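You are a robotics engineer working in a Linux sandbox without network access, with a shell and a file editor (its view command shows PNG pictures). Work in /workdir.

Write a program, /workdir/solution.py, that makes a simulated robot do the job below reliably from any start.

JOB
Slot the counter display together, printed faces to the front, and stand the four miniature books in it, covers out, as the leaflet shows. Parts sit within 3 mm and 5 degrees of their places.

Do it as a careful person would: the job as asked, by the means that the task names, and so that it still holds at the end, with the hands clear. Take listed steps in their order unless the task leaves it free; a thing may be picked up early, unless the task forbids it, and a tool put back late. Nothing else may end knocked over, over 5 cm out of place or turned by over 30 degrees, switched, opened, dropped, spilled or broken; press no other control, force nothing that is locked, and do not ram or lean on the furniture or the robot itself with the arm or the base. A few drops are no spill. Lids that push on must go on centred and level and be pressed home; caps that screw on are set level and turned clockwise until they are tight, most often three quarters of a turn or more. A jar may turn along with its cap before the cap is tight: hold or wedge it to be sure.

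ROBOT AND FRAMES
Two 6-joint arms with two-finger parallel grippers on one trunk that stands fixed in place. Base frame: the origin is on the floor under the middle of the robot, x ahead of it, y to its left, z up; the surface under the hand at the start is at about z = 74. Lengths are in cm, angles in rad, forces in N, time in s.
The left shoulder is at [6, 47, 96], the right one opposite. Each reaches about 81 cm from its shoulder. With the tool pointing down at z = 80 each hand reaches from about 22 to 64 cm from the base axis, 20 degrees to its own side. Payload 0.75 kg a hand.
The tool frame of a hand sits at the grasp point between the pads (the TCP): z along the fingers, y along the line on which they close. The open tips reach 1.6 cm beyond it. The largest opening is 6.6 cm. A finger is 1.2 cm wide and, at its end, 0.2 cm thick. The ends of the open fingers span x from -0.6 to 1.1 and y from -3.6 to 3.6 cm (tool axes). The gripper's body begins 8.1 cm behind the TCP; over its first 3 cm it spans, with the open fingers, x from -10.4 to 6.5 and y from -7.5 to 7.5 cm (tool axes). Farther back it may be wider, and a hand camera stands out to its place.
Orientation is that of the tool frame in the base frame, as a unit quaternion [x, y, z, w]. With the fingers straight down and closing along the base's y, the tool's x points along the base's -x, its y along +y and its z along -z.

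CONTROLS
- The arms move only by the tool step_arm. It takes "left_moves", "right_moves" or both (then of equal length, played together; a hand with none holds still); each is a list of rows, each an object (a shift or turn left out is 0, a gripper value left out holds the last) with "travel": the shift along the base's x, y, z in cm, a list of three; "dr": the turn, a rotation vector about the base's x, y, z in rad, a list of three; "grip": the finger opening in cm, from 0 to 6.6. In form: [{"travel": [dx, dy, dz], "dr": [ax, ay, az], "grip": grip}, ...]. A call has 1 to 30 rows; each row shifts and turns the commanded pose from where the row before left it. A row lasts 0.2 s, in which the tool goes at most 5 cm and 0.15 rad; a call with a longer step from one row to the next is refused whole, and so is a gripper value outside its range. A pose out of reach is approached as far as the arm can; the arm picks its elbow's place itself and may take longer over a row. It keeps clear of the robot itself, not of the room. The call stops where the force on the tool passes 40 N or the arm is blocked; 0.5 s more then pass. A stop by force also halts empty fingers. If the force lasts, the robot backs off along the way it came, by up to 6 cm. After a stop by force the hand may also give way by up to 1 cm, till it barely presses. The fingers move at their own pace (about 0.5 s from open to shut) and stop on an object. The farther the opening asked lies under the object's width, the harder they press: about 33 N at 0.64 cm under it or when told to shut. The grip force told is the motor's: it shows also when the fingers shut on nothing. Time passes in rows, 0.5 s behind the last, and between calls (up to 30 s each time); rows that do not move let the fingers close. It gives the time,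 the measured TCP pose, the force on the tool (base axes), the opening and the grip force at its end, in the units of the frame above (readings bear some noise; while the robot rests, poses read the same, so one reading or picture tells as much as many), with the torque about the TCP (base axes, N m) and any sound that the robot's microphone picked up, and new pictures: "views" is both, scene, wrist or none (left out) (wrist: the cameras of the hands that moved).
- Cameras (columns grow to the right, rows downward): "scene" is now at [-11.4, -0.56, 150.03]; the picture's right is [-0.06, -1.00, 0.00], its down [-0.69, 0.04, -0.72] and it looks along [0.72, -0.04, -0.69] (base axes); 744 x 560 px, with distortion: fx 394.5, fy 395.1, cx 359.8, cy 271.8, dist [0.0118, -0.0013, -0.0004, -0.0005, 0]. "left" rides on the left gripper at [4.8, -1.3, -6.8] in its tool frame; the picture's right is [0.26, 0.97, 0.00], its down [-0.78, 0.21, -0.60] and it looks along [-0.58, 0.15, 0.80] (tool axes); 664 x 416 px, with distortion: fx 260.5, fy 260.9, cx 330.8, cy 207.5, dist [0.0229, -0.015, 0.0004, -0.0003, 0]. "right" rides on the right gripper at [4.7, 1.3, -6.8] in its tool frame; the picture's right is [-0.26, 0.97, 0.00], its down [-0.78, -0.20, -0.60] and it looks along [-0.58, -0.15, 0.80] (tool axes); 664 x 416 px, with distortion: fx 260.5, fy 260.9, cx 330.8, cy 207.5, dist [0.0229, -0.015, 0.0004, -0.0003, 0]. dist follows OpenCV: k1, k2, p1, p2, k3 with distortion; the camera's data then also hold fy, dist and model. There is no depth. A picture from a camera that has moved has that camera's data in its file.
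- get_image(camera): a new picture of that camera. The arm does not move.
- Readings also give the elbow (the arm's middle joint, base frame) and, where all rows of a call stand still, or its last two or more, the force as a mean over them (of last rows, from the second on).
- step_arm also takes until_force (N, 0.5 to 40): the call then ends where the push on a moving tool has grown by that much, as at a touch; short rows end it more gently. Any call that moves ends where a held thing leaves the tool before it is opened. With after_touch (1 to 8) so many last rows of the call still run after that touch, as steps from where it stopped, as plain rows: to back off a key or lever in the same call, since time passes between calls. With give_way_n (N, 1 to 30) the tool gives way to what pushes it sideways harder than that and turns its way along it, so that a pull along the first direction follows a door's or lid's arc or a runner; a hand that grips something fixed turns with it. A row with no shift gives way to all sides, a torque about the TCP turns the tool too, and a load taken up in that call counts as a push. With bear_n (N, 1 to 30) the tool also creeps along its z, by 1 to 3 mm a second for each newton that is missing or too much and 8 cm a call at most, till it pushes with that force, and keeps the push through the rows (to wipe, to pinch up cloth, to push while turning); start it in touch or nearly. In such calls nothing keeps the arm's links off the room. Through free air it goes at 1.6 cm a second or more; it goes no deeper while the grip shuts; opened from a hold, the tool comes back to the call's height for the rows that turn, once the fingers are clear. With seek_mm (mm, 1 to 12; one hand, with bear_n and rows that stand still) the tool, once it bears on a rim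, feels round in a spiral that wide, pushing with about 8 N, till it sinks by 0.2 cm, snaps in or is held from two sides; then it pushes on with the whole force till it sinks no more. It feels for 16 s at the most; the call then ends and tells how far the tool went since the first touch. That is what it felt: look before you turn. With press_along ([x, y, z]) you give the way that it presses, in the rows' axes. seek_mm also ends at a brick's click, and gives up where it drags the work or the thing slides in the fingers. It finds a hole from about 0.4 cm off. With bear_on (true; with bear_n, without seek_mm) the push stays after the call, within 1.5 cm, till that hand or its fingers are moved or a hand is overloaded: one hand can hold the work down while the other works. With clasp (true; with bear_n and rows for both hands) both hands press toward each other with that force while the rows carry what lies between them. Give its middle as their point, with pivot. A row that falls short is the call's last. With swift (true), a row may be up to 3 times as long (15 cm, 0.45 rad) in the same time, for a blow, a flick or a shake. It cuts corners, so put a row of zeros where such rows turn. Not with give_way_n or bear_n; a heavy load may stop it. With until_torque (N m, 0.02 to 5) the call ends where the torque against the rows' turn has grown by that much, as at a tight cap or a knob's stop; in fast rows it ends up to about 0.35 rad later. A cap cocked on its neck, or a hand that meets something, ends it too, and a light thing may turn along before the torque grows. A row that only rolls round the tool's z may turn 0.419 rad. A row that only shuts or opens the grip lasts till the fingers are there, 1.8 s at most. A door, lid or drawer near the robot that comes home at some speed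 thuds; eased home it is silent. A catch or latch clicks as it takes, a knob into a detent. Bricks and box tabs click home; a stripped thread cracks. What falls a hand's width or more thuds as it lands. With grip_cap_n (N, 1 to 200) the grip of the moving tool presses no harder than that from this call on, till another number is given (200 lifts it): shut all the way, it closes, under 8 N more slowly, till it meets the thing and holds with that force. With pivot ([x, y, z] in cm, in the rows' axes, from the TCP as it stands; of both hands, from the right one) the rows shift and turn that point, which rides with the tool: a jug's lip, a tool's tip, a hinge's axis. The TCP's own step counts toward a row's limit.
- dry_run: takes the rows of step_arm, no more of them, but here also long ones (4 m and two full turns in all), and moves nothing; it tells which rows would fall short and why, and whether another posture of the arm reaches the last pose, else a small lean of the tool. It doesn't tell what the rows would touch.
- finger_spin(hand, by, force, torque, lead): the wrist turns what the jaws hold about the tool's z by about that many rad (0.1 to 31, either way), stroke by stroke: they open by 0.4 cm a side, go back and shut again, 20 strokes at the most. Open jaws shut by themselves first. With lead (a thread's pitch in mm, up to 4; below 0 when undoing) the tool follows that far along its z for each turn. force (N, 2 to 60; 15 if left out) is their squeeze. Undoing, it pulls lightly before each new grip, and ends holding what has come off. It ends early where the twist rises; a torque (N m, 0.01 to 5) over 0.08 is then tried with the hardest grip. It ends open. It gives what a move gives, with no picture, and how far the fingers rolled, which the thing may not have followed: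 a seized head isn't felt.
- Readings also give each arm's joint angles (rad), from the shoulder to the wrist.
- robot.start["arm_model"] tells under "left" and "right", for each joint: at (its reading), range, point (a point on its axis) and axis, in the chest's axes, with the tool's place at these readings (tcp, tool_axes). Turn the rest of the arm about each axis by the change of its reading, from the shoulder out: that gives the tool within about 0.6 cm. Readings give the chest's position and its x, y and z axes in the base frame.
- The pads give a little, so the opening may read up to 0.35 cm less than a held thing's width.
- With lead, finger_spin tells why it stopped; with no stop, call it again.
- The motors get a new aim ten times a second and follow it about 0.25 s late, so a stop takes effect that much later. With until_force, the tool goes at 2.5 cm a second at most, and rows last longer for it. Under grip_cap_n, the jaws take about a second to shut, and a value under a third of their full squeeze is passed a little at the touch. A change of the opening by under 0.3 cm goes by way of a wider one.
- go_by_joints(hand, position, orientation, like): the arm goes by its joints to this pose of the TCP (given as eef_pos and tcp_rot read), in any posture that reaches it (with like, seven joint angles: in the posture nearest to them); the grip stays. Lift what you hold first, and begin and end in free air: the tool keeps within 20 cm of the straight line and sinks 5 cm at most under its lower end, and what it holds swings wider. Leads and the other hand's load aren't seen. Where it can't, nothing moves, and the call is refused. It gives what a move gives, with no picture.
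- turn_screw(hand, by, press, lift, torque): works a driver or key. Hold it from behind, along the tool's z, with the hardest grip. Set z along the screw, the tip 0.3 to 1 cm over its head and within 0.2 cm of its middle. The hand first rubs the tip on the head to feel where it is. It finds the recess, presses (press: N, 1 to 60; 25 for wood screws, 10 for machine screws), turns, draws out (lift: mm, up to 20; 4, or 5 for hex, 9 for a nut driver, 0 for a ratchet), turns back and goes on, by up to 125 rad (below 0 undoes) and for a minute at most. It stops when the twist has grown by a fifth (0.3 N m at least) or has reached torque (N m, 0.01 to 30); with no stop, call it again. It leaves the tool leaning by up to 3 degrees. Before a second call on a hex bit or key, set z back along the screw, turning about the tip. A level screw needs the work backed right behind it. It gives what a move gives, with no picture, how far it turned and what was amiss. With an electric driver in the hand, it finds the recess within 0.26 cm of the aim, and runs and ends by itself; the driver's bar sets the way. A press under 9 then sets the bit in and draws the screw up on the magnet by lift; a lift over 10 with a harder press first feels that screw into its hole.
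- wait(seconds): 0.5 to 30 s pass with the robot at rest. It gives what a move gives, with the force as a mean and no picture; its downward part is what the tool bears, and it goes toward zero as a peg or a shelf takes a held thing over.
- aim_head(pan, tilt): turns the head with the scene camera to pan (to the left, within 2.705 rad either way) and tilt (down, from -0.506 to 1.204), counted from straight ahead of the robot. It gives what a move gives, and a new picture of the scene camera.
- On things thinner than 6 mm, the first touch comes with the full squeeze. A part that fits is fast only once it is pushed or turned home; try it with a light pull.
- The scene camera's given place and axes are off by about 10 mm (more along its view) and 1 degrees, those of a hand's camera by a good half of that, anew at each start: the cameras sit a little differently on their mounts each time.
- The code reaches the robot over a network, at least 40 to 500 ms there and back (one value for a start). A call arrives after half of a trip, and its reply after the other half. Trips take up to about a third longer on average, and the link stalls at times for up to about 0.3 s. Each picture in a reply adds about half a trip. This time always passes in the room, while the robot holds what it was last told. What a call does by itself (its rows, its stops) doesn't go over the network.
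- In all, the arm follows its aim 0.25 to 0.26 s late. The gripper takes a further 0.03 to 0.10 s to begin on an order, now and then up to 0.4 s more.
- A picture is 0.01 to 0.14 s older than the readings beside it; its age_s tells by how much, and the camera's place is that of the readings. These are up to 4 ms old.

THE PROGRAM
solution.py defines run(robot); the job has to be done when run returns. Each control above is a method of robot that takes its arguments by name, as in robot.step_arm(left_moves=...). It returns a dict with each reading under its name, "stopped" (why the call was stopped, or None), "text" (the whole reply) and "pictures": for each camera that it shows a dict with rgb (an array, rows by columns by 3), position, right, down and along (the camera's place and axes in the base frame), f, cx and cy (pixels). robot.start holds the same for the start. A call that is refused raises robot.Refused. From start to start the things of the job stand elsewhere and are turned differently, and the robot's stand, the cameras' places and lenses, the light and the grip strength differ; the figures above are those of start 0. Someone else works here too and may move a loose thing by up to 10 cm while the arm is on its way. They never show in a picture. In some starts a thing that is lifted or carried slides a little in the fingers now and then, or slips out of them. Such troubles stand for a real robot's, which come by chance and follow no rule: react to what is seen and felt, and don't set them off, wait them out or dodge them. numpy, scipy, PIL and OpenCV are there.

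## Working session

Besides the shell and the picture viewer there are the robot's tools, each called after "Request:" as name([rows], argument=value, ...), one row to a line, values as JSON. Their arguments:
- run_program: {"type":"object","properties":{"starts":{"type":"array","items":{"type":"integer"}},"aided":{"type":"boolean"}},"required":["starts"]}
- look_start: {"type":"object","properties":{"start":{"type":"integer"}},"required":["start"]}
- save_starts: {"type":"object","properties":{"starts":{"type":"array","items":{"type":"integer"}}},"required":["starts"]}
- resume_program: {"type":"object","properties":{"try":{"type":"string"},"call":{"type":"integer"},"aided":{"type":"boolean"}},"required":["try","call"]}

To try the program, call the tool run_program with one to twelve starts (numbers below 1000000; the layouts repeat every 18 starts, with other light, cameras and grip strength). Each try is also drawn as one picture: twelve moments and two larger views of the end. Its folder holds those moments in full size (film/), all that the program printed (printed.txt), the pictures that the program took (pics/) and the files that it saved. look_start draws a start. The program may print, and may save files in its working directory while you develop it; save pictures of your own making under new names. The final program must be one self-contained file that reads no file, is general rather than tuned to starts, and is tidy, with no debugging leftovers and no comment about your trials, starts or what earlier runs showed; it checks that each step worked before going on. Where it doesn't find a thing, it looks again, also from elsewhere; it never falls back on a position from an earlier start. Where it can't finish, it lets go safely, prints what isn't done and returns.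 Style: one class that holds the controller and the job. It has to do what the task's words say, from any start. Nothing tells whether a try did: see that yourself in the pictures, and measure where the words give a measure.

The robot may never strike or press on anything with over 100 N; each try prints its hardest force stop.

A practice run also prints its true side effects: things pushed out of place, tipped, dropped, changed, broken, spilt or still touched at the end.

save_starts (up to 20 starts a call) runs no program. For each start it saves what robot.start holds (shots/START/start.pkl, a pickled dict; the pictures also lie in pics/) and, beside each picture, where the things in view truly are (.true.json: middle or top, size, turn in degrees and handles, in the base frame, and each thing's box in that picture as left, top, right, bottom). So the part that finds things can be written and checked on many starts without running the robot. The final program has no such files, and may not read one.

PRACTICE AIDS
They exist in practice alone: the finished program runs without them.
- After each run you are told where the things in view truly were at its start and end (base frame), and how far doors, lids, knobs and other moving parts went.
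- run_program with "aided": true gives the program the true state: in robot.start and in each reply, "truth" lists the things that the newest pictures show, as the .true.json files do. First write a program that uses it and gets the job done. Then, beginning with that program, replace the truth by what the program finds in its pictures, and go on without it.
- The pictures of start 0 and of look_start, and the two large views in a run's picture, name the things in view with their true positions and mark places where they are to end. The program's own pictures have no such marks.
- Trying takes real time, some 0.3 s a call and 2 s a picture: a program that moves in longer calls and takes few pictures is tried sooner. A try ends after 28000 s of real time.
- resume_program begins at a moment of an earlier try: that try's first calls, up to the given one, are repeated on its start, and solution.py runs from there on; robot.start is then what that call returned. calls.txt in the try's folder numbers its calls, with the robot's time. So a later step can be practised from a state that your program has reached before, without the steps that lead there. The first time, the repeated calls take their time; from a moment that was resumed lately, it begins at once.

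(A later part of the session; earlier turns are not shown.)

```bash
cd /workdir && cat src/j_fit.py src/k_books.py src/l_job.py src/z_run.py; cat harness.py; cat d5.py; cat ed.py
```

```text
    # ------------------------------------------------------------ fitting the parts in

    def seat(self, name):
        return self.pose("plinth") @ SEATS[name]

    def worker(self, name):
        return self.hands["left" if name in SIDES + BOOKS else "right"]

    def stand_by(self, hand, name, grasp):
        """Takes the other hand to where it sees a part go into its seat."""
        seat, entry = self.seat(name), GATES[name][0]
        tools = [shift(z=rise) @ seat @ grasp @ shift(z=-back) for rise, back in ((0, 0), (entry + 2, 0), (0, APPROACH))]
        wide = min(self.shapes[name].high[0], 7.5)
        points = carry(seat, corners(np.linspace(-wide, wide, 5), [0], np.linspace(entry * 0.4, entry + 3, 3)))
        azimuth = yaw_of(self.pose("plinth")) - (90 if hand.name == "right" else 0) + (0, -25, 25)[self.setbacks % 3]
        self.watch(self.other(hand), points, azimuth, busy=self.angles_for(hand, np.array(tools))[0])

    def foot(self, hand):
        """The two ends of the held part's foot, in the tool's axes."""
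        wide = min(self.shapes[hand.held].high[0], 7.5)
        return carry(inverse(self.pose(hand.name)) @ self.pose(hand.held), [(-wide, 0, 0), (wide, 0, 0)])

    def offsets(self, name):
        """How far the two ends of a part's foot are from their places, in the seat's axes."""
        wide = min(self.shapes[name].high[0], 7.5)
        ends = np.array([(-wide, 0, 0), (wide, 0, 0)])
        return carry(inverse(self.seat(name)) @ self.pose(name), ends) - ends

    def berth(self, name, height):
        """The pose at this height over its seat in which a part is in line with those that stand there."""
        seat = self.seat(name)
        if name == "header":
            back = inverse(seat) @ self.pose("back")
            return seat @ shift(-back[0, 3]) @ back @ shift(z=15 + height)
        if name not in CROSSES + ("step",):
            return seat @ shift(z=height)
        crossing = (SEATS[name][1, 3], 0, min(height, GATES[name][0]) + 1.4)
        left, right = (carry(inverse(seat) @ self.pose(side), crossing) for side in SIDES)
        return seat @ shift(*(left + right)[:2] / 2, height) @ turn(z=np.arctan2(*(right - left)[1::-1]) / DEG)

    def over(self, hand, height):
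        return self.tool_for(hand, self.berth(hand.held, height))

    def height(self, name):
        """How high over its seat the higher end of a part's foot is."""
        return self.offsets(name)[:, 2].max()

    def astray(self, hand):
        """How far the held part's foot is out of line, along and across."""
        level = self.offsets(hand.held)[:, 2].mean()
        return self.miss(hand, self.over(hand, level), self.foot(hand), self.seat(hand.held))[:2]

    def line_up(self, hand, start, height):
        """Brings the held part into line at this height, as both hands' cameras see it."""
        name = hand.held
        slack = np.array(SLACKS[name])
        for _ in range(3):
            self.settle(hand, self.over(hand, start), self.over(hand, height), [*slack, 0.3], self.foot(hand), self.seat(name))
            self.expect(name, *HANDS)
            if np.all(self.astray(hand) < slack + 0.1) and np.ptp(self.offsets(name)[:, 2]) < 0.3:
                return

    def push(self, hand, start, end, aside=(0, 0)):
        """Lowers the held part in one stroke, and works it down where it catches on an edge."""
        name, middle = hand.held, self.foot(hand).mean(0)
        aim = shift(*self.seat(name)[:2, :2] @ aside)
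        self.stroke(hand, aim @ self.over(hand, start), aim @ self.over(hand, end), middle, free=False)
        for radius in (0.25, 0.35):
            if self.height(name) > end + 0.25 and np.all(self.astray(hand) < 0.42):
                self.wiggle(hand, middle, radius, 0.2)
        self.expect(name, *HANDS)

    def thread(self, hand):
        """Takes the held part through each of the narrow places over its seat."""
        name, ceiling = hand.held, np.inf
        for gate in GATES[name]:
            for attempt in range(7):
                start = min(gate + 0.45 + RUN_UP, max(ceiling, gate + 1.2))
                if self.height(name) < gate - 0.3:
                    break
                if attempt == 6:
                    raise RuntimeError(f"the {name} does not go in")
                if attempt or gate == GATES[name][0]:
                    self.line_up(hand, start, gate + 0.45)
                else:
                    start = self.height(name)
                self.push(hand, start, gate - 0.6)
            ceiling = gate - 0.4

    def sidle(self, hand):
        """Takes the step in between the sides, which may lean.

        It goes in askew, so that one back corner comes first and eases its side outward."""
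        middle = (inverse(self.seat("step")) @ self.berth("step", 10))[0, 3]
        way = (-1 if middle > 0 else 1) * (-1) ** self.setbacks

        def tool(aside, height, yaw):
            return self.tool_for(hand, self.seat("step") @ shift(middle + way * aside, 0, height) @ turn(z=way * yaw) @ shift(y=-2))

        self.settle(hand, tool(-0.5, 14.6, 6), tool(-0.5, 13, 6), 0.22, self.foot(hand), self.seat("step"))
        self.expect("step", *HANDS)
        for stops in ([(-0.5, 10.9, 6)], [(0.4, 10.9, 6), (0.4, 9.2, 6)], [(-middle * way, 8, 0)]):
            for stop in stops:
                self.slide(hand, tool(*stop), 0.35, free=False)
            self.expect("step", *HANDS)
            if self.height("step") > stops[-1][1] + 0.55:
                raise RuntimeError("the step does not go in")

    def entering(self, name):
        """Whether a part is over its seat and between the others."""
        offsets = self.offsets(name)
        return np.abs(offsets[:, :2]).max() < 3.5 and offsets[:, 2].min() < GATES[name][0] + 1

    def grasp_for(self, name):
        return self.choose(self.worker(name), name, self.seat(name) @ shift(z=DROPS.get(name, 0)), GATES[name][0])

    def cramped(self, hand):
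        """Whether the held part has slid so far in the fingers that the hand has no room at its seat."""
        tool = self.over(hand, DROPS.get(hand.held, 0))
        return np.min(self.hand_room(hand, tool[None], OPENINGS[hand.held][1], self.boxes(self.things()))) < -0.15

    def fetch(self, name):
        """Takes a part and holds it over its seat."""
        hand = self.worker(name)
        if hand.held and name not in CARDS and self.cramped(hand):
            self.set_aside(hand)
        if not hand.held:
            grasp = self.grasp_for(name)
            self.stand_by(hand, name, grasp.carrying)
            self.take(hand, name, grasp)
        if not self.entering(name):
            self.travel(hand, self.tool_for(hand, self.seat(name) @ shift(0, -2 * (name not in CARDS), GATES[name][0] + 2)))
        self.stand_by(hand, name, inverse(self.pose(name)) @ self.pose(hand.name))
        self.expect(name, *HANDS)
        if name not in CARDS and self.cramped(hand):
            raise RuntimeError(f"the {name} has slid in the fingers")
        return hand

    def lower(self, hand):
        """Takes the held part from its last narrow place down to its seat."""
        name = hand.held
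        if name in CARDS:
            self.push(hand, self.height(name), DROPS.get(name, -0.1))
        else:
            if self.height(name) > 3:
                self.slide(hand, self.over(hand, 2), 0.6, free=False)
            self.line_up(hand, 2, 0.5)
            aside = np.zeros(2)
            for attempt in range(5):
                self.push(hand, 2, -0.1, aside)
                if np.linalg.norm(self.offsets(name).mean(0)[:2] * ((0.6, 1.3) if name == "step" else 1)) < 0.12 + 0.015 * attempt:
                    break
                aside -= 0.6 * self.offsets(name).mean(0)[:2]
        if self.height(name) > DROPS.get(name, 0) + 0.4:
            raise RuntimeError(f"the {name} does not go home")

    def fault(self, name):
        """How far (cm) a part that has been let go is from its place; 5 degrees count as 0.3."""
        if self.frames[name].parent != "plinth":
            return np.inf
        offsets = self.offsets(name)
        if name in CARDS:
            return max(0.8 * self.height(name), abs(offsets[:, 0].mean()) * (name == "header"))
        if name == "step":
            return np.abs(offsets * [0.8, 1.2, 0.8]).max()
        return max(np.linalg.norm(offsets.mean(0)), 0.06 * abs(wrap(yaw_of(self.pose(name)) - yaw_of(self.seat(name)))))

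    def seated(self, name):
        """Whether a part is in its place.  After each try, less is asked of it."""
        return self.fault(name) < min(0.145 + 0.035 * self.tries[name] + 0.05 * (name in CARDS), 0.3)

    def fit_in(self, name):
        """Puts a part in its place, and looks whether it stays there."""
        if self.tries[name] >= 5:
            raise RuntimeError(f"the {name} does not stay in its place")
        hand = self.fetch(name)
        if name != "step":
            self.thread(hand)
        elif self.height(name) > 7:
            self.sidle(hand)
        self.lower(hand)
        self.let_go(hand, OPENINGS[name][1], "plinth")
        self.tries[name] += 1
        if name in CARDS:
            self.frames[name].pose = shift(z=-0.7 * DROPS.get(name, 0)) @ self.frames[name].pose
        else:
            self.stand_upright(name, SEATS[name][2, 3])
        self.expect(name, *HANDS)
        self.setbacks = 0

    def tick_off(self, name):
        """Counts a part as done.  One that stands in slots can do no more than lean."""
        self.done.append(name)
        if name in SIDES + CROSSES:
            self.frames[name].pose = SEATS[name] @ turn(x=rotvec(inverse(SEATS[name]) @ self.frames[name].pose)[0] / DEG)

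    # ------------------------------------------------------------ the books

    def check_facing(self, name):
        """Looks at a book's narrow sides till it is plain which of them is the spine."""
        hand = self.worker(name)
        for side in (1, -1):
            if self.votes[name] < 0.5:
                pose = self.pose(name) @ turn(z=0 if self.pose(name)[1, 0] * side > 0 else 180)
                self.watch(hand, carry(pose, corners([2.9], [0], [2, 4, 6, 8])), yaw_of(pose))
                if not self.inspect(name, hand.name, "scene"):
                    raise RuntimeError(f"the {name} is not where it was")

    def turn_book(self, names):
        """Stands one of these books so that it can be taken from the side of its cover."""
        best = Record(cost=100)
        for name in names:
            hand, first = self.worker(name), self.frames[name].pose
            ways = grasps(name, self.shapes[name], (-10, 10, 0, -25, 25), 2.3)
            if self.choose(hand, name, first, 1.5, ways).cost > best.cost:
                continue
            for number, goal in enumerate(self.free_places(name, (-100, -125))[:40]):
                self.frames[name].pose = goal
                cost = self.grasp_for(name).cost + number / 10
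                self.frames[name].pose = first
                if cost < best.cost:
                    grasp = self.choose(hand, name, goal, 1.5, ways)
                    if cost + grasp.cost < best.cost:
                        best = Record(cost=cost + grasp.cost, name=name, grasp=grasp, goal=goal)
        if best.cost == 100:
            raise RuntimeError("none of the books can be reached")
        self.take(hand, best.name, best.grasp)
        self.put(hand, best.goal)
        self.expect(best.name, hand.name, "scene")

    def next_book(self, names):
        """The book that is easiest to put in, the left ones first.  Where none can be as it stands, one is turned."""
        for name in names:
            self.check_facing(name)
        for _ in range(4):
            costs = [self.grasp_for(name).cost + 0.3 * SEATS[name][0, 3] + 1.1 - 3 * bool(self.frames[name].parent) for name in names]
            if min(costs) < 90:
                return names[np.argmin(costs)]
            self.turn_book([name for name in names if self.frames[name].parent is None])
        raise RuntimeError("none of the books can be reached")

    def review(self):
        """Looks at the books once more from above their covers, and takes those off the list that have moved."""
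        hand, plinth = self.hands["left"], self.pose("plinth")
        tops = np.vstack([carry(self.seat(name), corners([-2.8, 2.8], [-1.1], [8.3])) for name in BOOKS])
        self.watch(hand, tops, yaw_of(plinth) - 90 + (0, -20, 20)[self.setbacks % 3], 50, 17)
        unseen = {name for name in BOOKS if not self.inspect(name, *HANDS)}
        self.gone = self.gone - set(BOOKS) | unseen
        if self.gone:
            raise RuntimeError(f"the {min(self.gone)} is not to be seen in its place")
        self.done = [name for name in self.done if name not in BOOKS or self.fault(name) < 0.25 or self.seated(name)]

    # ------------------------------------------------------------ the job

    def assemble(self):
        """Goes on with the leaflet's steps from where they stand."""
        for hand in self.hands.values():
            if hand.errand is not None:
                self.put(hand, hand.errand)
        if not self.done and not self.hands["left"].held:
            self.set_plinth()
        while True:
            waiting = [name for name in ORDER if name not in self.done]
            if not waiting:
                self.review()
                if len(self.done) == len(ORDER):
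                    return
            elif seated := [name for name in waiting if self.seated(name)]:
                self.tick_off(seated[0])
            else:
                self.fit_in(self.hands["left"].held or self.next_book(waiting) if waiting[0] in BOOKS else waiting[0])

    def recover(self):
        """Takes the hands out of the work after a trouble, and looks how things stand."""
        self.note(self.robot.wait(seconds=1))
        for hand in self.hands.values():
            if hand.held and not self.holding(hand, hand.held):
                self.let_go(hand, OPENINGS[hand.held][1], "plinth" if self.entering(hand.held) else None)
            elif hand.held and self.entering(hand.held):
                rise = GATES[hand.held][0] + 2 - self.offsets(hand.held)[:, 2].min()
                self.slide(hand, shift(z=rise) @ self.pose(hand.name), 0.6, free=False)
            elif self.room_along(hand, hand.angles, self.boxes(self.things()))[0] < 0.6:
                self.slide(hand, shift(z=3) @ self.pose(hand.name) @ shift(z=0 if hand.held else -2), 0.6, free=False)
        self.take_stock()

    def withdraw(self):
        """Sets down whatever is still held, and takes the hands clear."""
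        for hand in self.hands.values():
            with suppress(RuntimeError, self.robot.Refused):
                if hand.held:
                    self.set_aside(hand)
                self.park(hand)

    def work(self):
        """Does the whole job, goes on after troubles, and says how it ended."""
        surveyed = False
        for _ in range(25):
            try:
                if not surveyed:
                    self.survey()
                    surveyed, self.setbacks = True, 0
                else:
                    self.recover()
                self.assemble()
                break
            except (RuntimeError, self.robot.Refused) as trouble:
                print("Trouble:", trouble)
                self.setbacks += 1
                if self.setbacks > 6:
                    break
        self.withdraw()
        missing = [name for name in ORDER if name not in self.done or name in self.gone]
        print("Not in place: " + ", ".join(missing) if missing else "The display is assembled and the books are in it.")


def run(robot):
    Assembler(robot).work()
import sys, pickle, glob, time, copy, os, traceback
np.set_printoptions(precision=2, suppress=True, linewidth=200)
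NAMES={'display plinth':'plinth','front lip':'lip','middle panel':'middle','back panel':'back','card step':'step','header sign':'header','side panel holder':'side holder','cross panel holder':'cross holder'}
REC=open('rec.pkl','wb')
def pack(r):
    r=dict(r); r['pictures']={c:dict(p,rgb=cv2.imencode('.png',p['rgb'])[1]) for c,p in (r.get('pictures') or {}).items()}
    return r
class Tap:
    def __init__(s,robot): s.r=robot; s.start=robot.start; s.Refused=robot.Refused; s.n=0; s.last=robot.start; s.truth=[]; pickle.dump(('start',{},pack(robot.start)),REC)
    def __getattr__(s,k):
        f=getattr(s.r,k)
        def g(**kw):
            r=f(**kw); s.n+=1
            if 'left_joint angles' in r: s.last=r
            else: s.pic=r
            pickle.dump((k,kw,pack(r)),REC); REC.flush()
            if r.get('truth'): s.truth=r['truth']
            return r
        return g
LOG=open('log.txt','w'); _print=print
def log(*a):
    _print(*a,file=LOG); LOG.flush()
class Dev(Assembler):
    def __init__(s,robot):
        s.shots=0
        tap=Tap(robot)
        if robot.start['time']>0:
            ang=np.array(robot.start['left_joint angles']+robot.start['right_joint angles'])
            near=[f for f in glob.glob('/workdir/runs/*/ck_*.pkl') if abs(float(f.split('_')[-1][:-4])/robot.start['time']-1)<.05]
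            f=min(near,key=lambda f:np.abs(pickle.load(open(f,'rb'))['_ang']-ang).max()); d=pickle.load(open(f,'rb'))
            print('resumed',f)
            s.__dict__.update(d); s.robot=tap; tap.n=d['_n']; s.shapes=make_shapes()
            for k,p in s.frames.items():
                if p.shape: p.shape=s.shapes[k]
            s.note(robot.start)
        else: super().__init__(tap)
    def say(s,*a): log('[%d %.0fs]'%(s.robot.n,s.robot.last['time']),*a)
    def lite(s): return {k:frame(p.pose.copy(),p.parent,bool(p.shape)) for k,p in s.frames.items()}
    def checkpoint(s,tag):
        d={k:v for k,v in s.__dict__.items() if k not in('robot','shapes')}
        d['frames']=s.lite(); d['_n']=s.robot.n; d['_ang']=s.robot.last['left_joint angles']+s.robot.last['right_joint angles']
        pickle.dump(d,open('ck_%03d_%s_%.1f.pkl'%(s.robot.n,tag.replace(' ','-'),s.robot.last['time']),'wb'))
        s.say('== checkpoint',tag)
    def truth_of(s,name):
        c=[t for t in s.robot.truth if NAMES.get(t['name'],t['name'].split()[0])==name or (name in SIDES and t['name']=='side panel')]
        if not c: return None
        mid=s.pose(name)@shift(z=s.shapes[name].high[2]/2)
        return min(c,key=lambda t:np.linalg.norm(t['centre']-mid[:3,3]))
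    def error(s,name,ref=None):
        t=s.truth_of(name)
        if not t: return '-'
        mid=s.pose(name)@shift(z=s.shapes[name].high[2]/2)
        e=mid[:3,3]-t['centre']; a=wrap(yaw_of(mid)-t['yaw']-(90 if name in SIDES+BOOKS else 0))
        return '%s %.1f'%(e,a)
    def look(s,*c):
        views=super().look(*c)
        for v in views: v.call=s.robot.n
        return views
    def refit(s,views,names,*a,**k):
        before=s.lite(); t=time.time()
        r=super().refit(views,names,*a,**k)
        s.shots+=1
        s.say('  fit#%d'%s.shots,'+'.join(v.camera.split()[0] for v in views),' '.join('%s %d/%.2f'%(n,r.count[n],r.share[n]) for i,n in enumerate(names) if i==0 or r.count[n]>=25 and r.share[n]<.5),
              'moved',untwist(inverse(placed(before,names[0]))@s.pose(names[0]))*[1,1,1,1/DEG,1/DEG,1/DEG],'err',s.error(names[0]),'%.1fs'%(time.time()-t))
        V=[]
        for v in views:
            d={k:x for k,x in v.__dict__.items() if k not in('colours','maps','rgb','hidden')}
            d['png']=cv2.imencode('.png',v.rgb.astype('u1'))[1]; d['hid']=cv2.imencode('.png',v.hidden)[1]; V.append(d)
        pickle.dump(dict(views=V,before=before,after=s.lite(),names=names,args=(a,k),truth=s.robot.truth),open('fit_%03d.pkl'%s.shots,'wb'))
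        return r
    def stock(s):
        for n in s.things(): s.say('   ',n,s.pose(n)[:3,3],round(yaw_of(s.pose(n))),'err',s.error(n),'vote %.2f'%s.votes[n] if n in s.votes else '')
    def stroke(s,hand,start,end,point=(0,0,TIP),free=True):
        super().stroke(hand,start,end,point,free)
        ax=s.seat(hand.held) if hand.held else end
        d=(carry(s.pose(hand.name),point)-carry(end,point))@ax[:3,:3]
        s.say('   stroke' if free else '   THRUST',hand.name[0],'miss',d,'rot',(rotvec(s.pose(hand.name)[:3,:3]@end[:3,:3].T)@ax[:3,:3]/DEG).round(1))
    def set_gap(s,hand,gap):
        super().set_gap(hand,gap); s.say('  gap',hand.name,gap,'->',hand.gap)
    def take(s,hand,name,g):
        s.say('TAKE',name,'cost %.1f tilt %.0f'%(g.cost,np.arccos(-g.taking[2,2])/DEG)); super().take(hand,name,g)
    def drag(s,path):
        s.say('DRAG',s.pose('plinth')[:2,3],round(yaw_of(s.pose('plinth'))),'to',path[-1][:2,3]); super().drag(path)
    def true_offset(s,name):
        t,p=s.truth_of(name),s.truth_of('plinth')
        if not t or not p: return '-'
        P=shift(*p['centre'])@turn(z=p['yaw'])@shift(z=-1)
        c=carry(inverse(P@SEATS[name]),t['centre'])-[0,0,s.shapes[name].high[2]/2]
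        return '%s yaw %.0f tilt %s'%(c,wrap(t['yaw']+(90 if name in SIDES+BOOKS else 0)-yaw_of(P@SEATS[name])),t['tilt'])
    def report(s,name,tag):
        o=inverse(s.seat(name))@s.pose(name); h=s.shapes[name].high[2]/2
        s.say(tag,name,'ends',*s.offsets(name),'lean %.1f'%(rotvec(o)/DEG)[0],'mid',carry(o,[0,0,h])-[0,0,h],'true',s.true_offset(name),'Fz',s.robot.last[s.worker(name).name+'_force'][2])
    def line_up(s,hand,*a):
        super().line_up(hand,*a); s.report(hand.held,' LINED')
    def slide(s,hand,pose,*a,**k):
        super().slide(hand,pose,*a,**k)
        if hand.held=="step" and s.entering("step"): s.say("   slid",*s.offsets("step"),"miss",difference(s.pose(hand.name),pose)*[1,1,1,57,57,57])
    def reckon_aim(s,hand,lag):
        a=hand.aim.copy(); super().reckon_aim(hand,lag)
        if np.abs(a-hand.aim).max()>.002: s.say("   reckon",hand.name,((hand.aim-a)*1000).round())
    def wiggle(s,hand,*a):
        super().wiggle(hand,*a); s.say('   wiggle',a[1],*s.offsets(hand.held))
    def push(s,hand,start,end,*a):
        r=super().push(hand,start,end,*a); s.report(hand.held,' PUSHED to %.2f'%end); return r
    def survey(s):
        if s.robot.start['time']==0:
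            super().survey(); s.stock()
    def set_plinth(s):
        super().set_plinth(); s.checkpoint('plinth')
    def recover(s):
        s.say('RECOVER'); super().recover(); s.stock()
    def check_facing(s,name):
        v=s.votes[name]; super().check_facing(name); s.say('  facing',name,'%.2f->%.2f'%(v,s.votes[name]),s.error(name))
    def put(s,hand,goal):
        s.say('PUT',hand.held,goal[:3,3],round(yaw_of(goal))); super().put(hand,goal)
    def fit_in(s,name):
        super().fit_in(name); s.report(name,'FREE fault %.2f'%s.fault(name)); s.checkpoint(name)
    def review(s):
        super().review()
        for n in BOOKS: s.report(n,'REVIEW fault %.2f'%s.fault(n))
    def withdraw(s):
        super().withdraw(); s.look('scene')
        for n in ORDER:
            if n in s.frames and s.frames[n].parent=='plinth': s.say('END',n,'fault %.2f'%s.fault(n),'true',s.true_offset(n))
def print(*a):
    log('!!',*a); _print(*a)
    if sys.exc_info()[0]: log('!! at',[f.name for f in traceback.extract_tb(sys.exc_info()[2]) if f.name!='g'][1:])
def run(robot):
    try: Dev(robot).work()
    except Exception as e: log(traceback.format_exc()); _print(repr(e))
def sub(f,a,b):
    f=f if '.' in f else __import__('glob').glob('/workdir/src/%s_*'%f)[0]
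    s=open(f).read(); assert s.count(a)==1,(f,s.count(a),a); open(f,'w').write(s.replace(a,b))
def between(f,a,b,new):
    f=f if '.' in f else __import__('glob').glob('/workdir/src/%s_*'%f)[0]
    s=open(f).read(); i=s.index(a); j=s.index(b,i) if b else len(s); open(f,'w').write(s[:i]+new+s[j:])
```

```bash
cd /workdir && ./sm 024
```

```text
== runs/024_start50
left side@108(.00) 
  Trouble: the left hand finds no free way 
  at [assemble, fit_in, fit_in, fetch, travel] 
  Trouble: the left hand finds no free way 
  at [assemble, fit_in, fit_in, fetch, travel] 
  Trouble: the left hand finds no free way 
  at [assemble, fit_in, fit_in, fetch, travel] 
  Trouble: the left hand finds no free way 
  at [assemble, fit_in, fit_in, fetch, travel] 
  Trouble: the left hand finds no free way 
  at [assemble, fit_in, fit_in, fetch, travel] 
  Trouble: the left hand finds no free way 
  at [assemble, fit_in, fit_in, fetch, travel] 
  Trouble: the left hand finds no free way 
  at [assemble, fit_in, fit_in, fetch, travel] put-right left side [.03 .01 .] 
  Not in place: right side, step, back, middle, lip, header, red, green, yellow, blue 

== runs/024_start51
left side@176(.02) right side@244(.03) 
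  Trouble: the step does not go in 
  at [assemble, fit_in, fit_in, sidle] step@354(.22) step@402(.17) back@484(.05) middle@560(.01) 
  Trouble: the right hand cannot reach 
  at [assemble, fit_in, fit_in, fetch, take, take, reach, stroke, stroke, path_for] 
  Trouble: the right arm was stopped: stopped in row 5 (right hand): the force on the tool passed its limit at 42 N (the readings are from after the stop); the commanded pose is now the measured one 
  at [recover, recover, take_stock, park, travel, play, send] 
  Trouble: the plinth is not to be seen 
  at [recover, recover, take_stock, seek] 
  Trouble: the plinth is not to be seen 
  at [recover, recover, take_stock, seek] 
  Trouble: the plinth is not to be seen 
  at [recover, recover, take_stock, seek] 
  Trouble: the plinth is not to be seen 
  at [recover, recover, take_stock, seek] 
  Trouble: the plinth is not to be seen 
  at [recover, recover, take_stock, seek] left side [9.36 -2.4 3.4] yaw 7 tilt 89 right side [11.27 -1.68 -1.] yaw 7 tilt 90 step [2.34 1.35 2.7] yaw -172 tilt 81 back [.48 8.47 -4.5] yaw 7 tilt 90 middle [2.57 9.27 3.8] yaw 7 tilt 90 
  Not in place: left side, right side, back, middle, lip, header, red, green, yellow, blue 

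== runs/024_start52
put-step left side@232(.00) right side@316(.00) 
  Trouble: the step does not go in 
  at [assemble, fit_in, fit_in, sidle] step@430(.20) step@470(.12) 
  Trouble: the back does not go home 
  at [assemble, fit_in, fit_in, lower] back@625(.04) middle@704(.01) lip@791(.00) header@850(.15) red@922(.05) yellow@1005(.17) green@1066(.14) blue@1136(.15) left side [-.01 0 .] right side [-.13 .01 .] step [-.04 -.01 .] back [-.01 -.05 .] middle [-.01 -.05 .] lip [-.01 -.02 -.] header [-.08 -.12 .] red [.02 .05 -.] yaw 1 green [-.11 .07 -.] yellow [.02 -.1 -.] blue [-.18 -.01 -.] 
  The display is assembled and the books are in it. 

== runs/024_start53
left side@125(.02) right side@183(.00) 
  Trouble: the step does not go in 
  at [assemble, fit_in, fit_in, sidle] 
  Trouble: the step does not go in 
  at [assemble, fit_in, fit_in, sidle] 
  Trouble: the step does not go in 
  at [assemble, fit_in, fit_in, sidle] 
  Trouble: the step does not go in 
  at [assemble, fit_in, fit_in, sidle] step@427(.08) back@502(.05) middle@574(.00) lip@655(.00) header@725(.19) red@799(.14) yellow@866(.12) green@930(.04) blue@989(.09) left side [-.02 0 .] right side [.02 0 .] step [.2 .05 .] back [.13 .02 .] middle [.04 .02 .] lip [.05 -.02 -.] header [.27 .01 .] yaw 1 red [-.03 -.1 -.] yaw 1 green [.06 0 -.] yaw 1 yellow [.18 .03 -.] blue [.05 -.08 -.] yaw 1 
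  The display is assembled and the books are in it. 

== runs/024_start54
put-step left side@184(.00) right side@239(.02) step@318(.07) back@393(.06) middle@457(.00) lip@535(.00) header@601(.09) red@673(.18) yellow@722(.06) green@806(.29) green@848(.14) blue@903(.08) left side [.08 .07 .] right side [-.01 0 .] step [-.1 .12 .] yaw -180 back [-.07 .02 .] middle [-.06 .02 .] lip [.01 -.02 -.] header [-.14 .09 .] red [-.03 -.08 -.] yaw 1 green [-.02 -.09 -.] yellow [-.03 .06 -.] blue [-.02 -.1 -.] 
  The display is assembled and the books are in it. 

== runs/024_start55
left side@203(.00) right side@253(.04) step@325(.08) back@427(.07) middle@521(.00) lip@582(.00) header@644(.11) red@713(.18) red@745(.10) yellow@800(.06) blue@855(.10) green@919(.12) left side [.15 0 .] yaw -1 right side [-.01 0 .] yaw -1 step [.11 .06 .] yaw -180 back [. .09 .] yaw -1 middle [.01 .09 .] yaw -1 tilt 1 lip [-.06 .05 -.] yaw -1 tilt 1 header [-.07 .02 .] yaw -1 red [-.03 .06 -.] green [-.02 -.09 -.] yellow [-.03 .06 -.] yaw -1 blue [.05 -.02 -.] yaw 1 
  The display is assembled and the books are in it. 

== runs/024_start57
put-step left side@238(.10) right side@307(.04) step@392(.07) back@485(.08) middle@561(.00) lip@641(.00) header@727(.07) yellow@815(.05) green@880(.08) blue@946(.19) blue@1004(.14) put-red red@1128(.05) left side [.01 -.05 .] right side [-.09 -.02 .] step [.07 .13 .] yaw -180 back [.05 .03 .] middle [. .02 .] lip [-.05 -.03 -.] header [.12 -.05 .] red [.05 .09 -.] green [.02 .1 -.] yellow [.04 .07 -.] blue [-.08 -.12 -.] yaw 1 
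  The display is assembled and the books are in it. 

== runs/024_start58
left side@120(.06) right side@172(.09) step@246(.12) back@365(.02) middle@430(.00) lip@500(.02) header@560(.02) red@629(.25) red@674(.15) yellow@735(.04) green@809(.02) blue@865(.03) left side [-.02 -.06 .] right side [-.04 -.02 .] step [.11 0 .] back [.02 .03 .] middle [.06 -.05 .] lip [.11 -.02 -.] header [.09 -.04 .] red [.03 -.12 -.] yaw 2 green [.05 -.04 -.] yellow [.03 -.06 -.] yaw 1 blue [.06 .02 -.] 
  The display is assembled and the books are in it. 

== runs/024_start60

  Trouble: the plinth is not where it was 
  at [assemble, set_plinth, set_plinth, drag, drag, reach, expect] left side@230(.04) 
  Trouble: the left hand finds no free way 
  at [assemble, fit_in, fit_in, fetch, travel] right side@328(.00) 
  Trouble: the right hand cannot reach 
  at [assemble, fit_in, fit_in, fetch, take, take, reach, stroke, stroke, path_for] 
  Trouble: the right hand finds no free way 
  at [recover, recover, take_stock, park, travel] 
  Trouble: the right hand cannot reach 
  at [recover, recover, slide, slide, path_for] 
  Trouble: the right hand cannot reach 
  at [recover, recover, slide, slide, path_for] 
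  Trouble: the right hand cannot reach 
  at [recover, recover, slide, slide, path_for] 
  Trouble: the right hand cannot reach 
  at [recover, recover, slide, slide, path_for] 
  Trouble: the right hand cannot reach 
  at [recover, recover, slide, slide, path_for] left side [-.03 -.06 .] right side [.02 -.3 .] tilt 2 
  Not in place: step, back, middle, lip, header, red, green, yellow, blue 

== runs/024_start61
put-step left side@158(.01) 
  Trouble: the left side is no longer in its place 
  at [assemble, fit_in, fit_in, lower, push, push, expect] right side@280(.00) step@359(.04) back@458(.05) middle@521(.00) lip@594(.00) header@679(.15) red@772(.11) yellow@829(.08) green@885(.15) blue@950(.05) left side [.02 0 .] right side [-.02 0 .] step [-.05 .05 .] yaw -180 back [.01 .02 .] middle [.03 -.05 .] lip [.09 -.02 -.] header [.15 .03 .] red [-.06 0 -.] yaw 1 green [.1 -.03 -.] yellow [.08 .07 -.] blue [-.04 .03 -.] yaw 1 
  The display is assembled and the books are in it. 

== runs/024_start63

  Trouble: the plinth is not where it was 
  at [assemble, set_plinth, set_plinth, drag, drag, reach, expect] left side@159(.03) right side@212(.10) 
  Trouble: the step is not where it was 
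  at [assemble, fit_in, fit_in, fetch, take, take, reach, expect] 
  Trouble: the right hand cannot reach 
  at [recover, recover, slide, slide, path_for] 
  Trouble: the right hand cannot reach 
  at [recover, recover, slide, slide, path_for] 
  Trouble: the right hand cannot reach 
  at [recover, recover, slide, slide, path_for] 
  Trouble: the right hand cannot reach 
  at [recover, recover, slide, slide, path_for] 
  Trouble: the right hand cannot reach 
  at [recover, recover, slide, slide, path_for] 
  Trouble: the right hand cannot reach 
  at [recover, recover, slide, slide, path_for] left side [.07 .24 .] tilt 2 right side [.23 .03 .7] tilt 7 
  Not in place: step, back, middle, lip, header, red, green, yellow, blue 

== runs/024_start67
put-step left side@158(.00) right side@206(.01) 
  Trouble: the right hand cannot reach 
  at [assemble, fit_in, fit_in, sidle, settle, stroke, stroke, path_for] 
  Trouble: the right hand cannot reach 
  at [assemble, fit_in, fit_in, sidle, settle, stroke, stroke, path_for] 
  Trouble: the right hand cannot reach 
  at [assemble, fit_in, fit_in, sidle, settle, stroke, stroke, path_for] 
  Trouble: the right hand cannot reach 
  at [assemble, fit_in, fit_in, sidle, settle, stroke, stroke, path_for] step@348(.05) back@473(.00) 
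  Trouble: the middle does not go home 
  at [assemble, fit_in, fit_in, lower] 
  Trouble: the middle does not go home 
  at [assemble, fit_in, fit_in, lower] 
  Trouble: the middle does not go home 
  at [assemble, fit_in, fit_in, lower] 
  Trouble: the middle does not go home 
  at [assemble, fit_in, fit_in, lower] 
  Trouble: the middle does not go home 
  at [assemble, fit_in, fit_in, lower] 
  Trouble: the middle does not go home 
  at [assemble, fit_in, fit_in, lower] 
  Trouble: the cross holder is not to be seen 
  at [recover, recover, take_stock, seek] put-middle left side [-3.6 4.88 -6.9] yaw 43 tilt 90 right side [.95 -9.19 -7.2] yaw -180 tilt 98 step [.14 .05 .] back [-11.08 -9.57 -1.5] yaw 43 tilt 90 
  Not in place: left side, back, middle, lip, header, red, green, yellow, blue 
```

```bash
cd /workdir && cp -r src tmp/src_v5 && cat d6.py; cat t25.py; python3 t25.py 2>&1 | cut -c1-420 | tail -30; cat mock.py | head -80
```

```text
def run(robot):
    m=Assembler(robot); out=[]
    rng=np.random.default_rng(1)
    for name,count in (('right',450),('left',150)):
        hand=m.hands[name]; n=0
        while n<count:
            end=shift(rng.uniform(8,32),hand.side*rng.uniform(-15,50),rng.uniform(76,100))@twist([0,0,0,*rng.normal(0,.55,2),0])@turn(z=rng.uniform(-180,180))@DOWN
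            start=shift(14,0,6)@end
            ang,room=backward(hand.arm,line(start,end,2))
            if room.min()<2 or np.abs(np.diff(ang,axis=0)).max()>.4: continue
            path=joint_line(hand.arm,hand.angles,ang[0],6)
            path=path[np.unique(np.linspace(0,len(path)-1,12).astype(int))]
            poses=np.array([m.pose(name),*forward(hand.arm,path)[0],*line(forward(hand.arm,ang[0])[0][0],end,1.0)])[:31]
            rows=[{'travel':d[:3].tolist(),'dr':d[3:].tolist()} for d in map(difference,poses[1:],poses)]
            n+=1
            try: r=robot.dry_run(**{name+'_moves':rows})
            except robot.Refused as e: print(e); continue
            out.append((name,poses,r['text']))
            if n<3: print(r['text'][:500])
    pickle.dump((pack(robot.start),out),open('body.pkl','wb'))
from rp import *
import re
for d in sorted(glob.glob('/workdir/runs/02[0-4]_*')):
    run=os.path.basename(d); 
    try: rec=records(run)
    except Exception as e: continue
    st=rec[0][2]; last=st; n=0
    arms={h:make_arm(st['arm_model'][h],st['chest position']) for h in HANDS}
    for i,(k,kw,r) in enumerate(rec):
        keys=[q for q in r if 'out of reach' in q]
        if keys and k=='step_arm':
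            h=keys[0].split()[0]; rows=kw[h+'_moves']
            P=forward(arms[h],np.array(last[h+'_joint angles'])[MOTORS])[0][0]; Ps=[]
            for row in rows:
                P=displaced(P,np.array(row.get('travel',[0]*3)+row.get('dr',[0]*3))); Ps.append(P)
            end=forward(arms[h],np.array(r[h+'_joint angles'])[MOTORS])[0][0]
            dist=[np.linalg.norm(difference(p,end)*[1,1,1,20,20,20]) for p in Ps]
            n+=1
            if n<=2: print(run,i,h,len(rows),'nearest row',np.argmin(dist)+1,'d %.1f'%min(dist),r[h+'_eef_pos'],np.array(r[h+'_joint angles'])[MOTORS],str(r[keys[0]])[:150])
        if 'left_joint angles' in r: last=r
    if n: print('   total',n)
024_start50 55 right 15 nearest row 9 d 1.2 [23.26, -10.09, 82.51] [ 1.26  0.3   2.08 -0.5   0.55  0.71] row 10 (row 10: the arm would meet the robot's body; short by 0.4 cm and 0.052 rad)
024_start50 66 right 20 nearest row 1 d 3.2 [23.21, -10.3, 82.55] [ 1.26  0.3   2.08 -0.5   0.55  0.71] row 1 (row 1: the arm would meet the robot's body; short by 1.7 cm and 0.14 rad)
   total 15
024_start51 322 right 30 nearest row 3 d 1.4 [35.44, -7.3, 96.59] [ 0.93  0.51  1.16  0.    1.49 -3.06] row 4 (row 4: joint 6 at its end (1 is at the shoulder); short by 1.9 cm and 0.035 rad)
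   total 1
024_start60 117 right 21 nearest row 8 d 0.7 [21.35, -11.27, 83.74] [ 1.18  0.34  1.9  -0.03  0.91 -0.1 ] row 9 (row 9: the arm would meet the robot's body; short by 1.1 cm and 0.105 rad)
024_start60 128 right 24 nearest row 1 d 3.4 [21.3, -11.36, 83.82] [ 1.18  0.33  1.92 -0.03  0.9  -0.1 ] row 1 (row 1: the arm would meet the robot's body; short by 2.1 cm and 0.14 rad)
   total 6
024_start61 43 right 30 nearest row 28 d 1.9 [32.18, -8.49, 86.17] [ 1.32  0.47  2.06 -1.64  0.93  0.15] row 29 (row 29: the arm would meet the robot's body; short by 0.5 cm and 0.087 rad)
024_start61 55 right 24 nearest row 2 d 1.6 [32.1, -8.56, 85.97] [ 1.33  0.48  2.07 -1.65  0.93  0.15] row 1 (row 1: the arm would meet the robot's body; short by 0.8 cm and 0.105 rad)
   total 4
024_start63 82 right 30 nearest row 18 d 1.3 [23.24, -13.48, 84.48] [ 1.38  0.25  2.18 -0.92  0.74  1.09] row 19 (row 19: the arm would meet the robot's body; short by 0.6 cm and 0.122 rad)
024_start63 95 right 29 nearest row 1 d 3.0 [23.19, -13.78, 84.37] [ 1.39  0.25  2.18 -0.92  0.77  1.06] row 1 (row 1: the arm would meet the robot's body; short by 1.2 cm and 0.14 rad)
   total 5
"""kinematic dry run of the plan on the true layouts"""
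exec(open('/workdir/rp.py').read().split("if __name__")[0])
def truth_frames(things):
    fr={}
    for t in things:
        n=t['name']
        if 'book' in n: k=n.split()[0]; yaw=t['yaw']+90
        elif n in NAMES and NAMES[n] in STANDS+('step',): k=NAMES[n]; yaw=t['yaw']
        else: continue
        fr[k]=frame(shift(*t['centre'])@turn(z=yaw)@shift(z=-t['size'][2]/2),None,SH[k])
    for c,(h,p) in RACKS.items(): fr[c]=frame(p,h,SH[c])
    return fr
import collections; T=collections.Counter()
class Mock(Assembler):
    def __init__(s,n):
        d=pickle.load(open(f'/workdir/shots/{n}/start.pkl','rb'))
        super().__init__(Record(start=d,Refused=ValueError)); s.rows=0; s.pics=0; s.out=[]
        s.frames.update(truth_frames(json.load(open(f'/workdir/shots/{n}/pics/000_scene.true.json'))['things']))
        s.votes=dict.fromkeys(s.votes,9.)
        for h in s.hands.values():
            v=develop(d['pictures'][h.name]); s.lenses[h.name]=Record(size=v.size,focal=v.focal,centre=v.centre,dist=v.dist)
            s.play(h,s.angles_for(h,shift(32,38*h.side,101)@turn(z=-62*h.side)@turn(y=-33)@DOWN)[0])
    def play(s,h,path,gap=None,free=True):
        s.rows+=len(path)+3; h.angles=path[-1]; h.gap=h.gap if gap is None else gap; s.frames[h.name].pose=s.tool_at(h,h.angles)[0]
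    def send(s,h,aims,gap=None): s.rows+=len(aims)+2
    def stroke(s,h,start,end,*a,**k):
        s.play(h,s.path_for(h,[start,*line(start,end,.28)]))
    def route(s,*a):
        t=time.time(); r=super().route(*a); T['route']+=time.time()-t; return r
    def turn_book(s,n): s.out.append('TURN'); super().turn_book(n)
    def put(s,h,g):
        s.out.append('put %s %.0f'%((g[:2,3]-s.pose(h.held)[:2,3]).round(),yaw_of(g))); super().put(h,g)
    def expect(s,name,*c):
        s.inspect(name); s.pics+=len(c)
        if s.frames[name].parent=='plinth': s.frames[name].pose=SEATS[name]
    def set_gap(s,h,g): h.gap=g if g>0 else s.width
    def inspect(s,name,*c,**k):
        s.width=2.3 if name=='plinth' else 4 if name=='step' else 5.6 if name in BOOKS else .25; return True
    def choose(s,hand,name,*a):
        t=time.time(); g=super().choose(hand,name,*a); T['choose']+=time.time()-t; return g
    def take(s,hand,name,g):
        s.out.append('%s:%.1f t%.0f'%(name[:4],g.cost,np.arccos(-g.taking[2,2])/DEG)); super().take(hand,name,g)
    def drag(s,path):
        y=yaw_of(s.pose('plinth')); super().drag(path); s.out.append('drag %.0f r%.1f'%(wrap(yaw_of(s.pose('plinth'))-y),s.plinth_room(path).min()))
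if __name__=='__main__':
    import traceback
    for n in map(int,sys.argv[2:] or range(18)):
        m=Mock(n); t=time.time()
        try: exec(sys.argv[1])
        except RuntimeError as e: m.out.append('FAIL %s @%s'%(e,[f.name for f in traceback.extract_tb(e.__traceback__)][2:]))
        print(n,m.pose('plinth')[:2,3],'%.0fs %dp %.0fcpu'%(m.rows*.2,m.pics,time.time()-t),' | '.join(m.out))
```

```bash
cd /workdir && W=230 ./lg2 024_start52 | awk '/TAKE back/,/checkpoint back/' | grep -v "fit#" | cut -c1-230 | head -70
```

```text
[242 470s] TAKE back cost 1.1 tilt 20
[246 482s] stroke r miss [.12 0 -.12] rot [-.1 0 .1]
[249 488s] THRUST r miss [-.04 .04 -.02] rot [.1 .2 -.2]
[250 490s] gap right .0 -> .22
[252 498s] reckon right [. 0 . 0 3. -2.]
[255 503s] stroke r miss [-.16 -.13 -.] rot [-.1 .2 .]
[256 505s] stroke r miss [-.09 -.1 -.01] rot [-.2 .1 -.4]
[257 508s] stroke r miss [.06 -.12 -.09] rot [-.1 -.4 -.]
[258 510s] stroke r miss [.11 -.09 -.06] rot [-.3 -.4 -.3]
[260 510s] LINED back ends [-.21 .04 14.37] [-.21 -.16 14.45] lean -.3 mid [-.25 -.02 14.41] true [-.43 -.04 14.4] yaw -1 tilt 1 Fz 2.0
[261 516s] THRUST r miss [-.17 -.23 .71] rot [-.7 .8 -.2]
[262 520s] wiggle .25 [-.38 -.1 14.06] [-.38 -.33 13.8]
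[263 523s] wiggle .35 [-.26 -.02 13.82] [-.27 -.28 13.6]
[265 523s] PUSHED to 13.40 back ends [.15 -.02 13.56] [.15 -.29 13.72] lean -.5 mid [.06 -.08 13.64] true [-.08 -.12 13.6] yaw -1 tilt 1 Fz -1.9
[266 528s] stroke r miss [.04 -.23 -.02] rot [-.6 -.1 -.1]
[267 530s] stroke r miss [-.09 -.17 -.03] rot [-.2 .1 -.1]
[268 533s] stroke r miss [-.03 -.19 .07] rot [-.4 .2 -.4]
[269 536s] stroke r miss [-.06 -.08 -.06] rot [-.4 .1 -.3]
[271 536s] LINED back ends [. -.07 14.51] [. -.21 14.48] lean -.3 mid [.02 -.09 14.5] true [-.15 -.19 14.4] yaw -1 tilt 0 Fz 1.9
[272 542s] THRUST r miss [-.11 -.26 .15] rot [-.6 .2 -.3]
[274 542s] PUSHED to 13.40 back ends [-.03 -.2 13.5] [-.03 -.33 13.47] lean -.5 mid [-.01 -.18 13.49] true [-.15 -.19 13.4] yaw -1 tilt 0 Fz .2
[275 549s] THRUST r miss [-.1 -.12 .25] rot [-.7 .2 -.4]
[276 553s] wiggle .25 [.03 -.09 7.83] [.03 -.25 7.82]
[278 553s] PUSHED to 7.90 back ends [.1 -.19 7.7] [.1 -.34 7.81] lean -.9 mid [.05 -.14 7.75] true [-.08 -.12 7.7] yaw -1 tilt 1 Fz -1.7
[279 558s] THRUST r miss [. -.16 .2] rot [-.3 .3 -.2]
[281 558s] PUSHED to 5.20 back ends [-.02 -.08 5.46] [-.02 -.13 5.39] lean -.4 mid [.03 -.05 5.42] true [-.08 -.12 5.4] yaw -1 tilt 0 Fz 1.7
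[282 566s] THRUST r miss [-3. -.13 4.7] rot [-.6 6.2 .1]
[284 566s] PUSHED to -.10 back ends [-.19 -.09 4.5] [-.22 -.19 5.31] lean -.2 mid [-.66 -.1 4.89] true [-.86 -.18 4.9] yaw -1 tilt 4 Fz 33.7
!! Trouble: the back does not go home
!! at ['assemble', 'fit_in', 'fit_in', 'lower']
[284 566s] RECOVER
[287 578s] reckon left [. 0 0 2. 5. .]
[290 578s] cross holder [47.58 -26.06 73.99] -87 err [.28 .24 -.01] -.2 
[290 578s] lip [34.59 -26.82 74.81] -87 err [.3 .18 .01] -.4 
[290 578s] header [48.08 -26.03 74.79] -87 err [.23 .26 -.01] .1 
[290 578s] middle [54.27 -25.79 74.79] -87 err [.2 .22 -.01] -.3 
[290 578s] side holder [44.71 23.25 73.99] -91 err [.11 .35 -.01] .6 
[290 578s] left side [41.9 4.05 74.62] -44 err [.06 .22 .01] .1 
[290 578s] right side [31.47 -6.76 74.6] -44 err [.06 .16 -.] .2 
[290 578s] plinth [36.76 -1.39 74.01] -134 err [.16 .21 .01] .1 vote 3.72
[290 578s] step [37.89 -2.3 75.98] -134 err [.08 .1 -.02] -.3 
[290 578s] red [40.06 18.64 74.8] -91 err [.06 .24 .] .6 vote 2.56
[290 578s] green [33.8 28.23 74.8] -92 err [. .23 .] .4 vote .31
[290 578s] yellow [39.48 26.93 74.82] 86 err [-.02 .24 .02] 1.0 vote 3.13
[290 578s] blue [33.55 18.79 74.79] -91 err [.05 .18 -.01] 1.0 vote 2.32
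[295 592s] stroke r miss [-.02 0 .05] rot [0 0 .2]
[297 592s] LINED back ends [-.59 -.02 14.54] [-.59 -.05 14.58] lean .1 mid [-.61 -.05 14.56] true [-.64 .03 14.5] yaw 0 tilt 0 Fz .2
[298 598s] THRUST r miss [-.06 -.03 -.28] rot [0 -.2 .1]
[300 598s] PUSHED to 13.40 back ends [-.47 -.2 13.1] [-.47 -.13 13.12] lean .1 mid [-.48 -.17 13.11] true [-.5 -.11 13.] yaw 0 tilt 0 Fz .4
[301 605s] THRUST r miss [.06 -.06 .03] rot [. -.1 .2]
[303 605s] PUSHED to 7.90 back ends [-.2 -.09 7.87] [-.2 -.08 7.86] lean -.1 mid [-.2 -.08 7.86] true [-.22 .02 7.8] yaw 0 tilt 0 Fz .3
[304 611s] THRUST r miss [-.03 -.06 -.06] rot [-.2 0 .1]
[306 611s] PUSHED to 5.20 back ends [-.1 -.14 5.23] [-.1 -.13 5.17] lean -.5 mid [-.06 -.06 5.2] true [-.15 -.05 5.1] yaw 0 tilt 0 Fz .9
[307 619s] THRUST r miss [-.07 -.01 .23] rot [.1 .1 .1]
[309 619s] PUSHED to -.10 back ends [-.04 -.01 .04] [-.04 -.06 .03] lean .2 mid [-.03 -.06 .03] true [-.15 -.05 .] yaw -1 tilt 0 Fz 6.3
[311 623s] gap right 1.2 -> 1.19
[314 625s] FREE fault .04 back ends [-.04 -.04 .05] [-.04 -.07 .] lean -.1 mid [-.01 -.05 .02] true [-.07 .02 .] yaw -1 tilt 0 Fz -1.2
[314 625s] == checkpoint back
```

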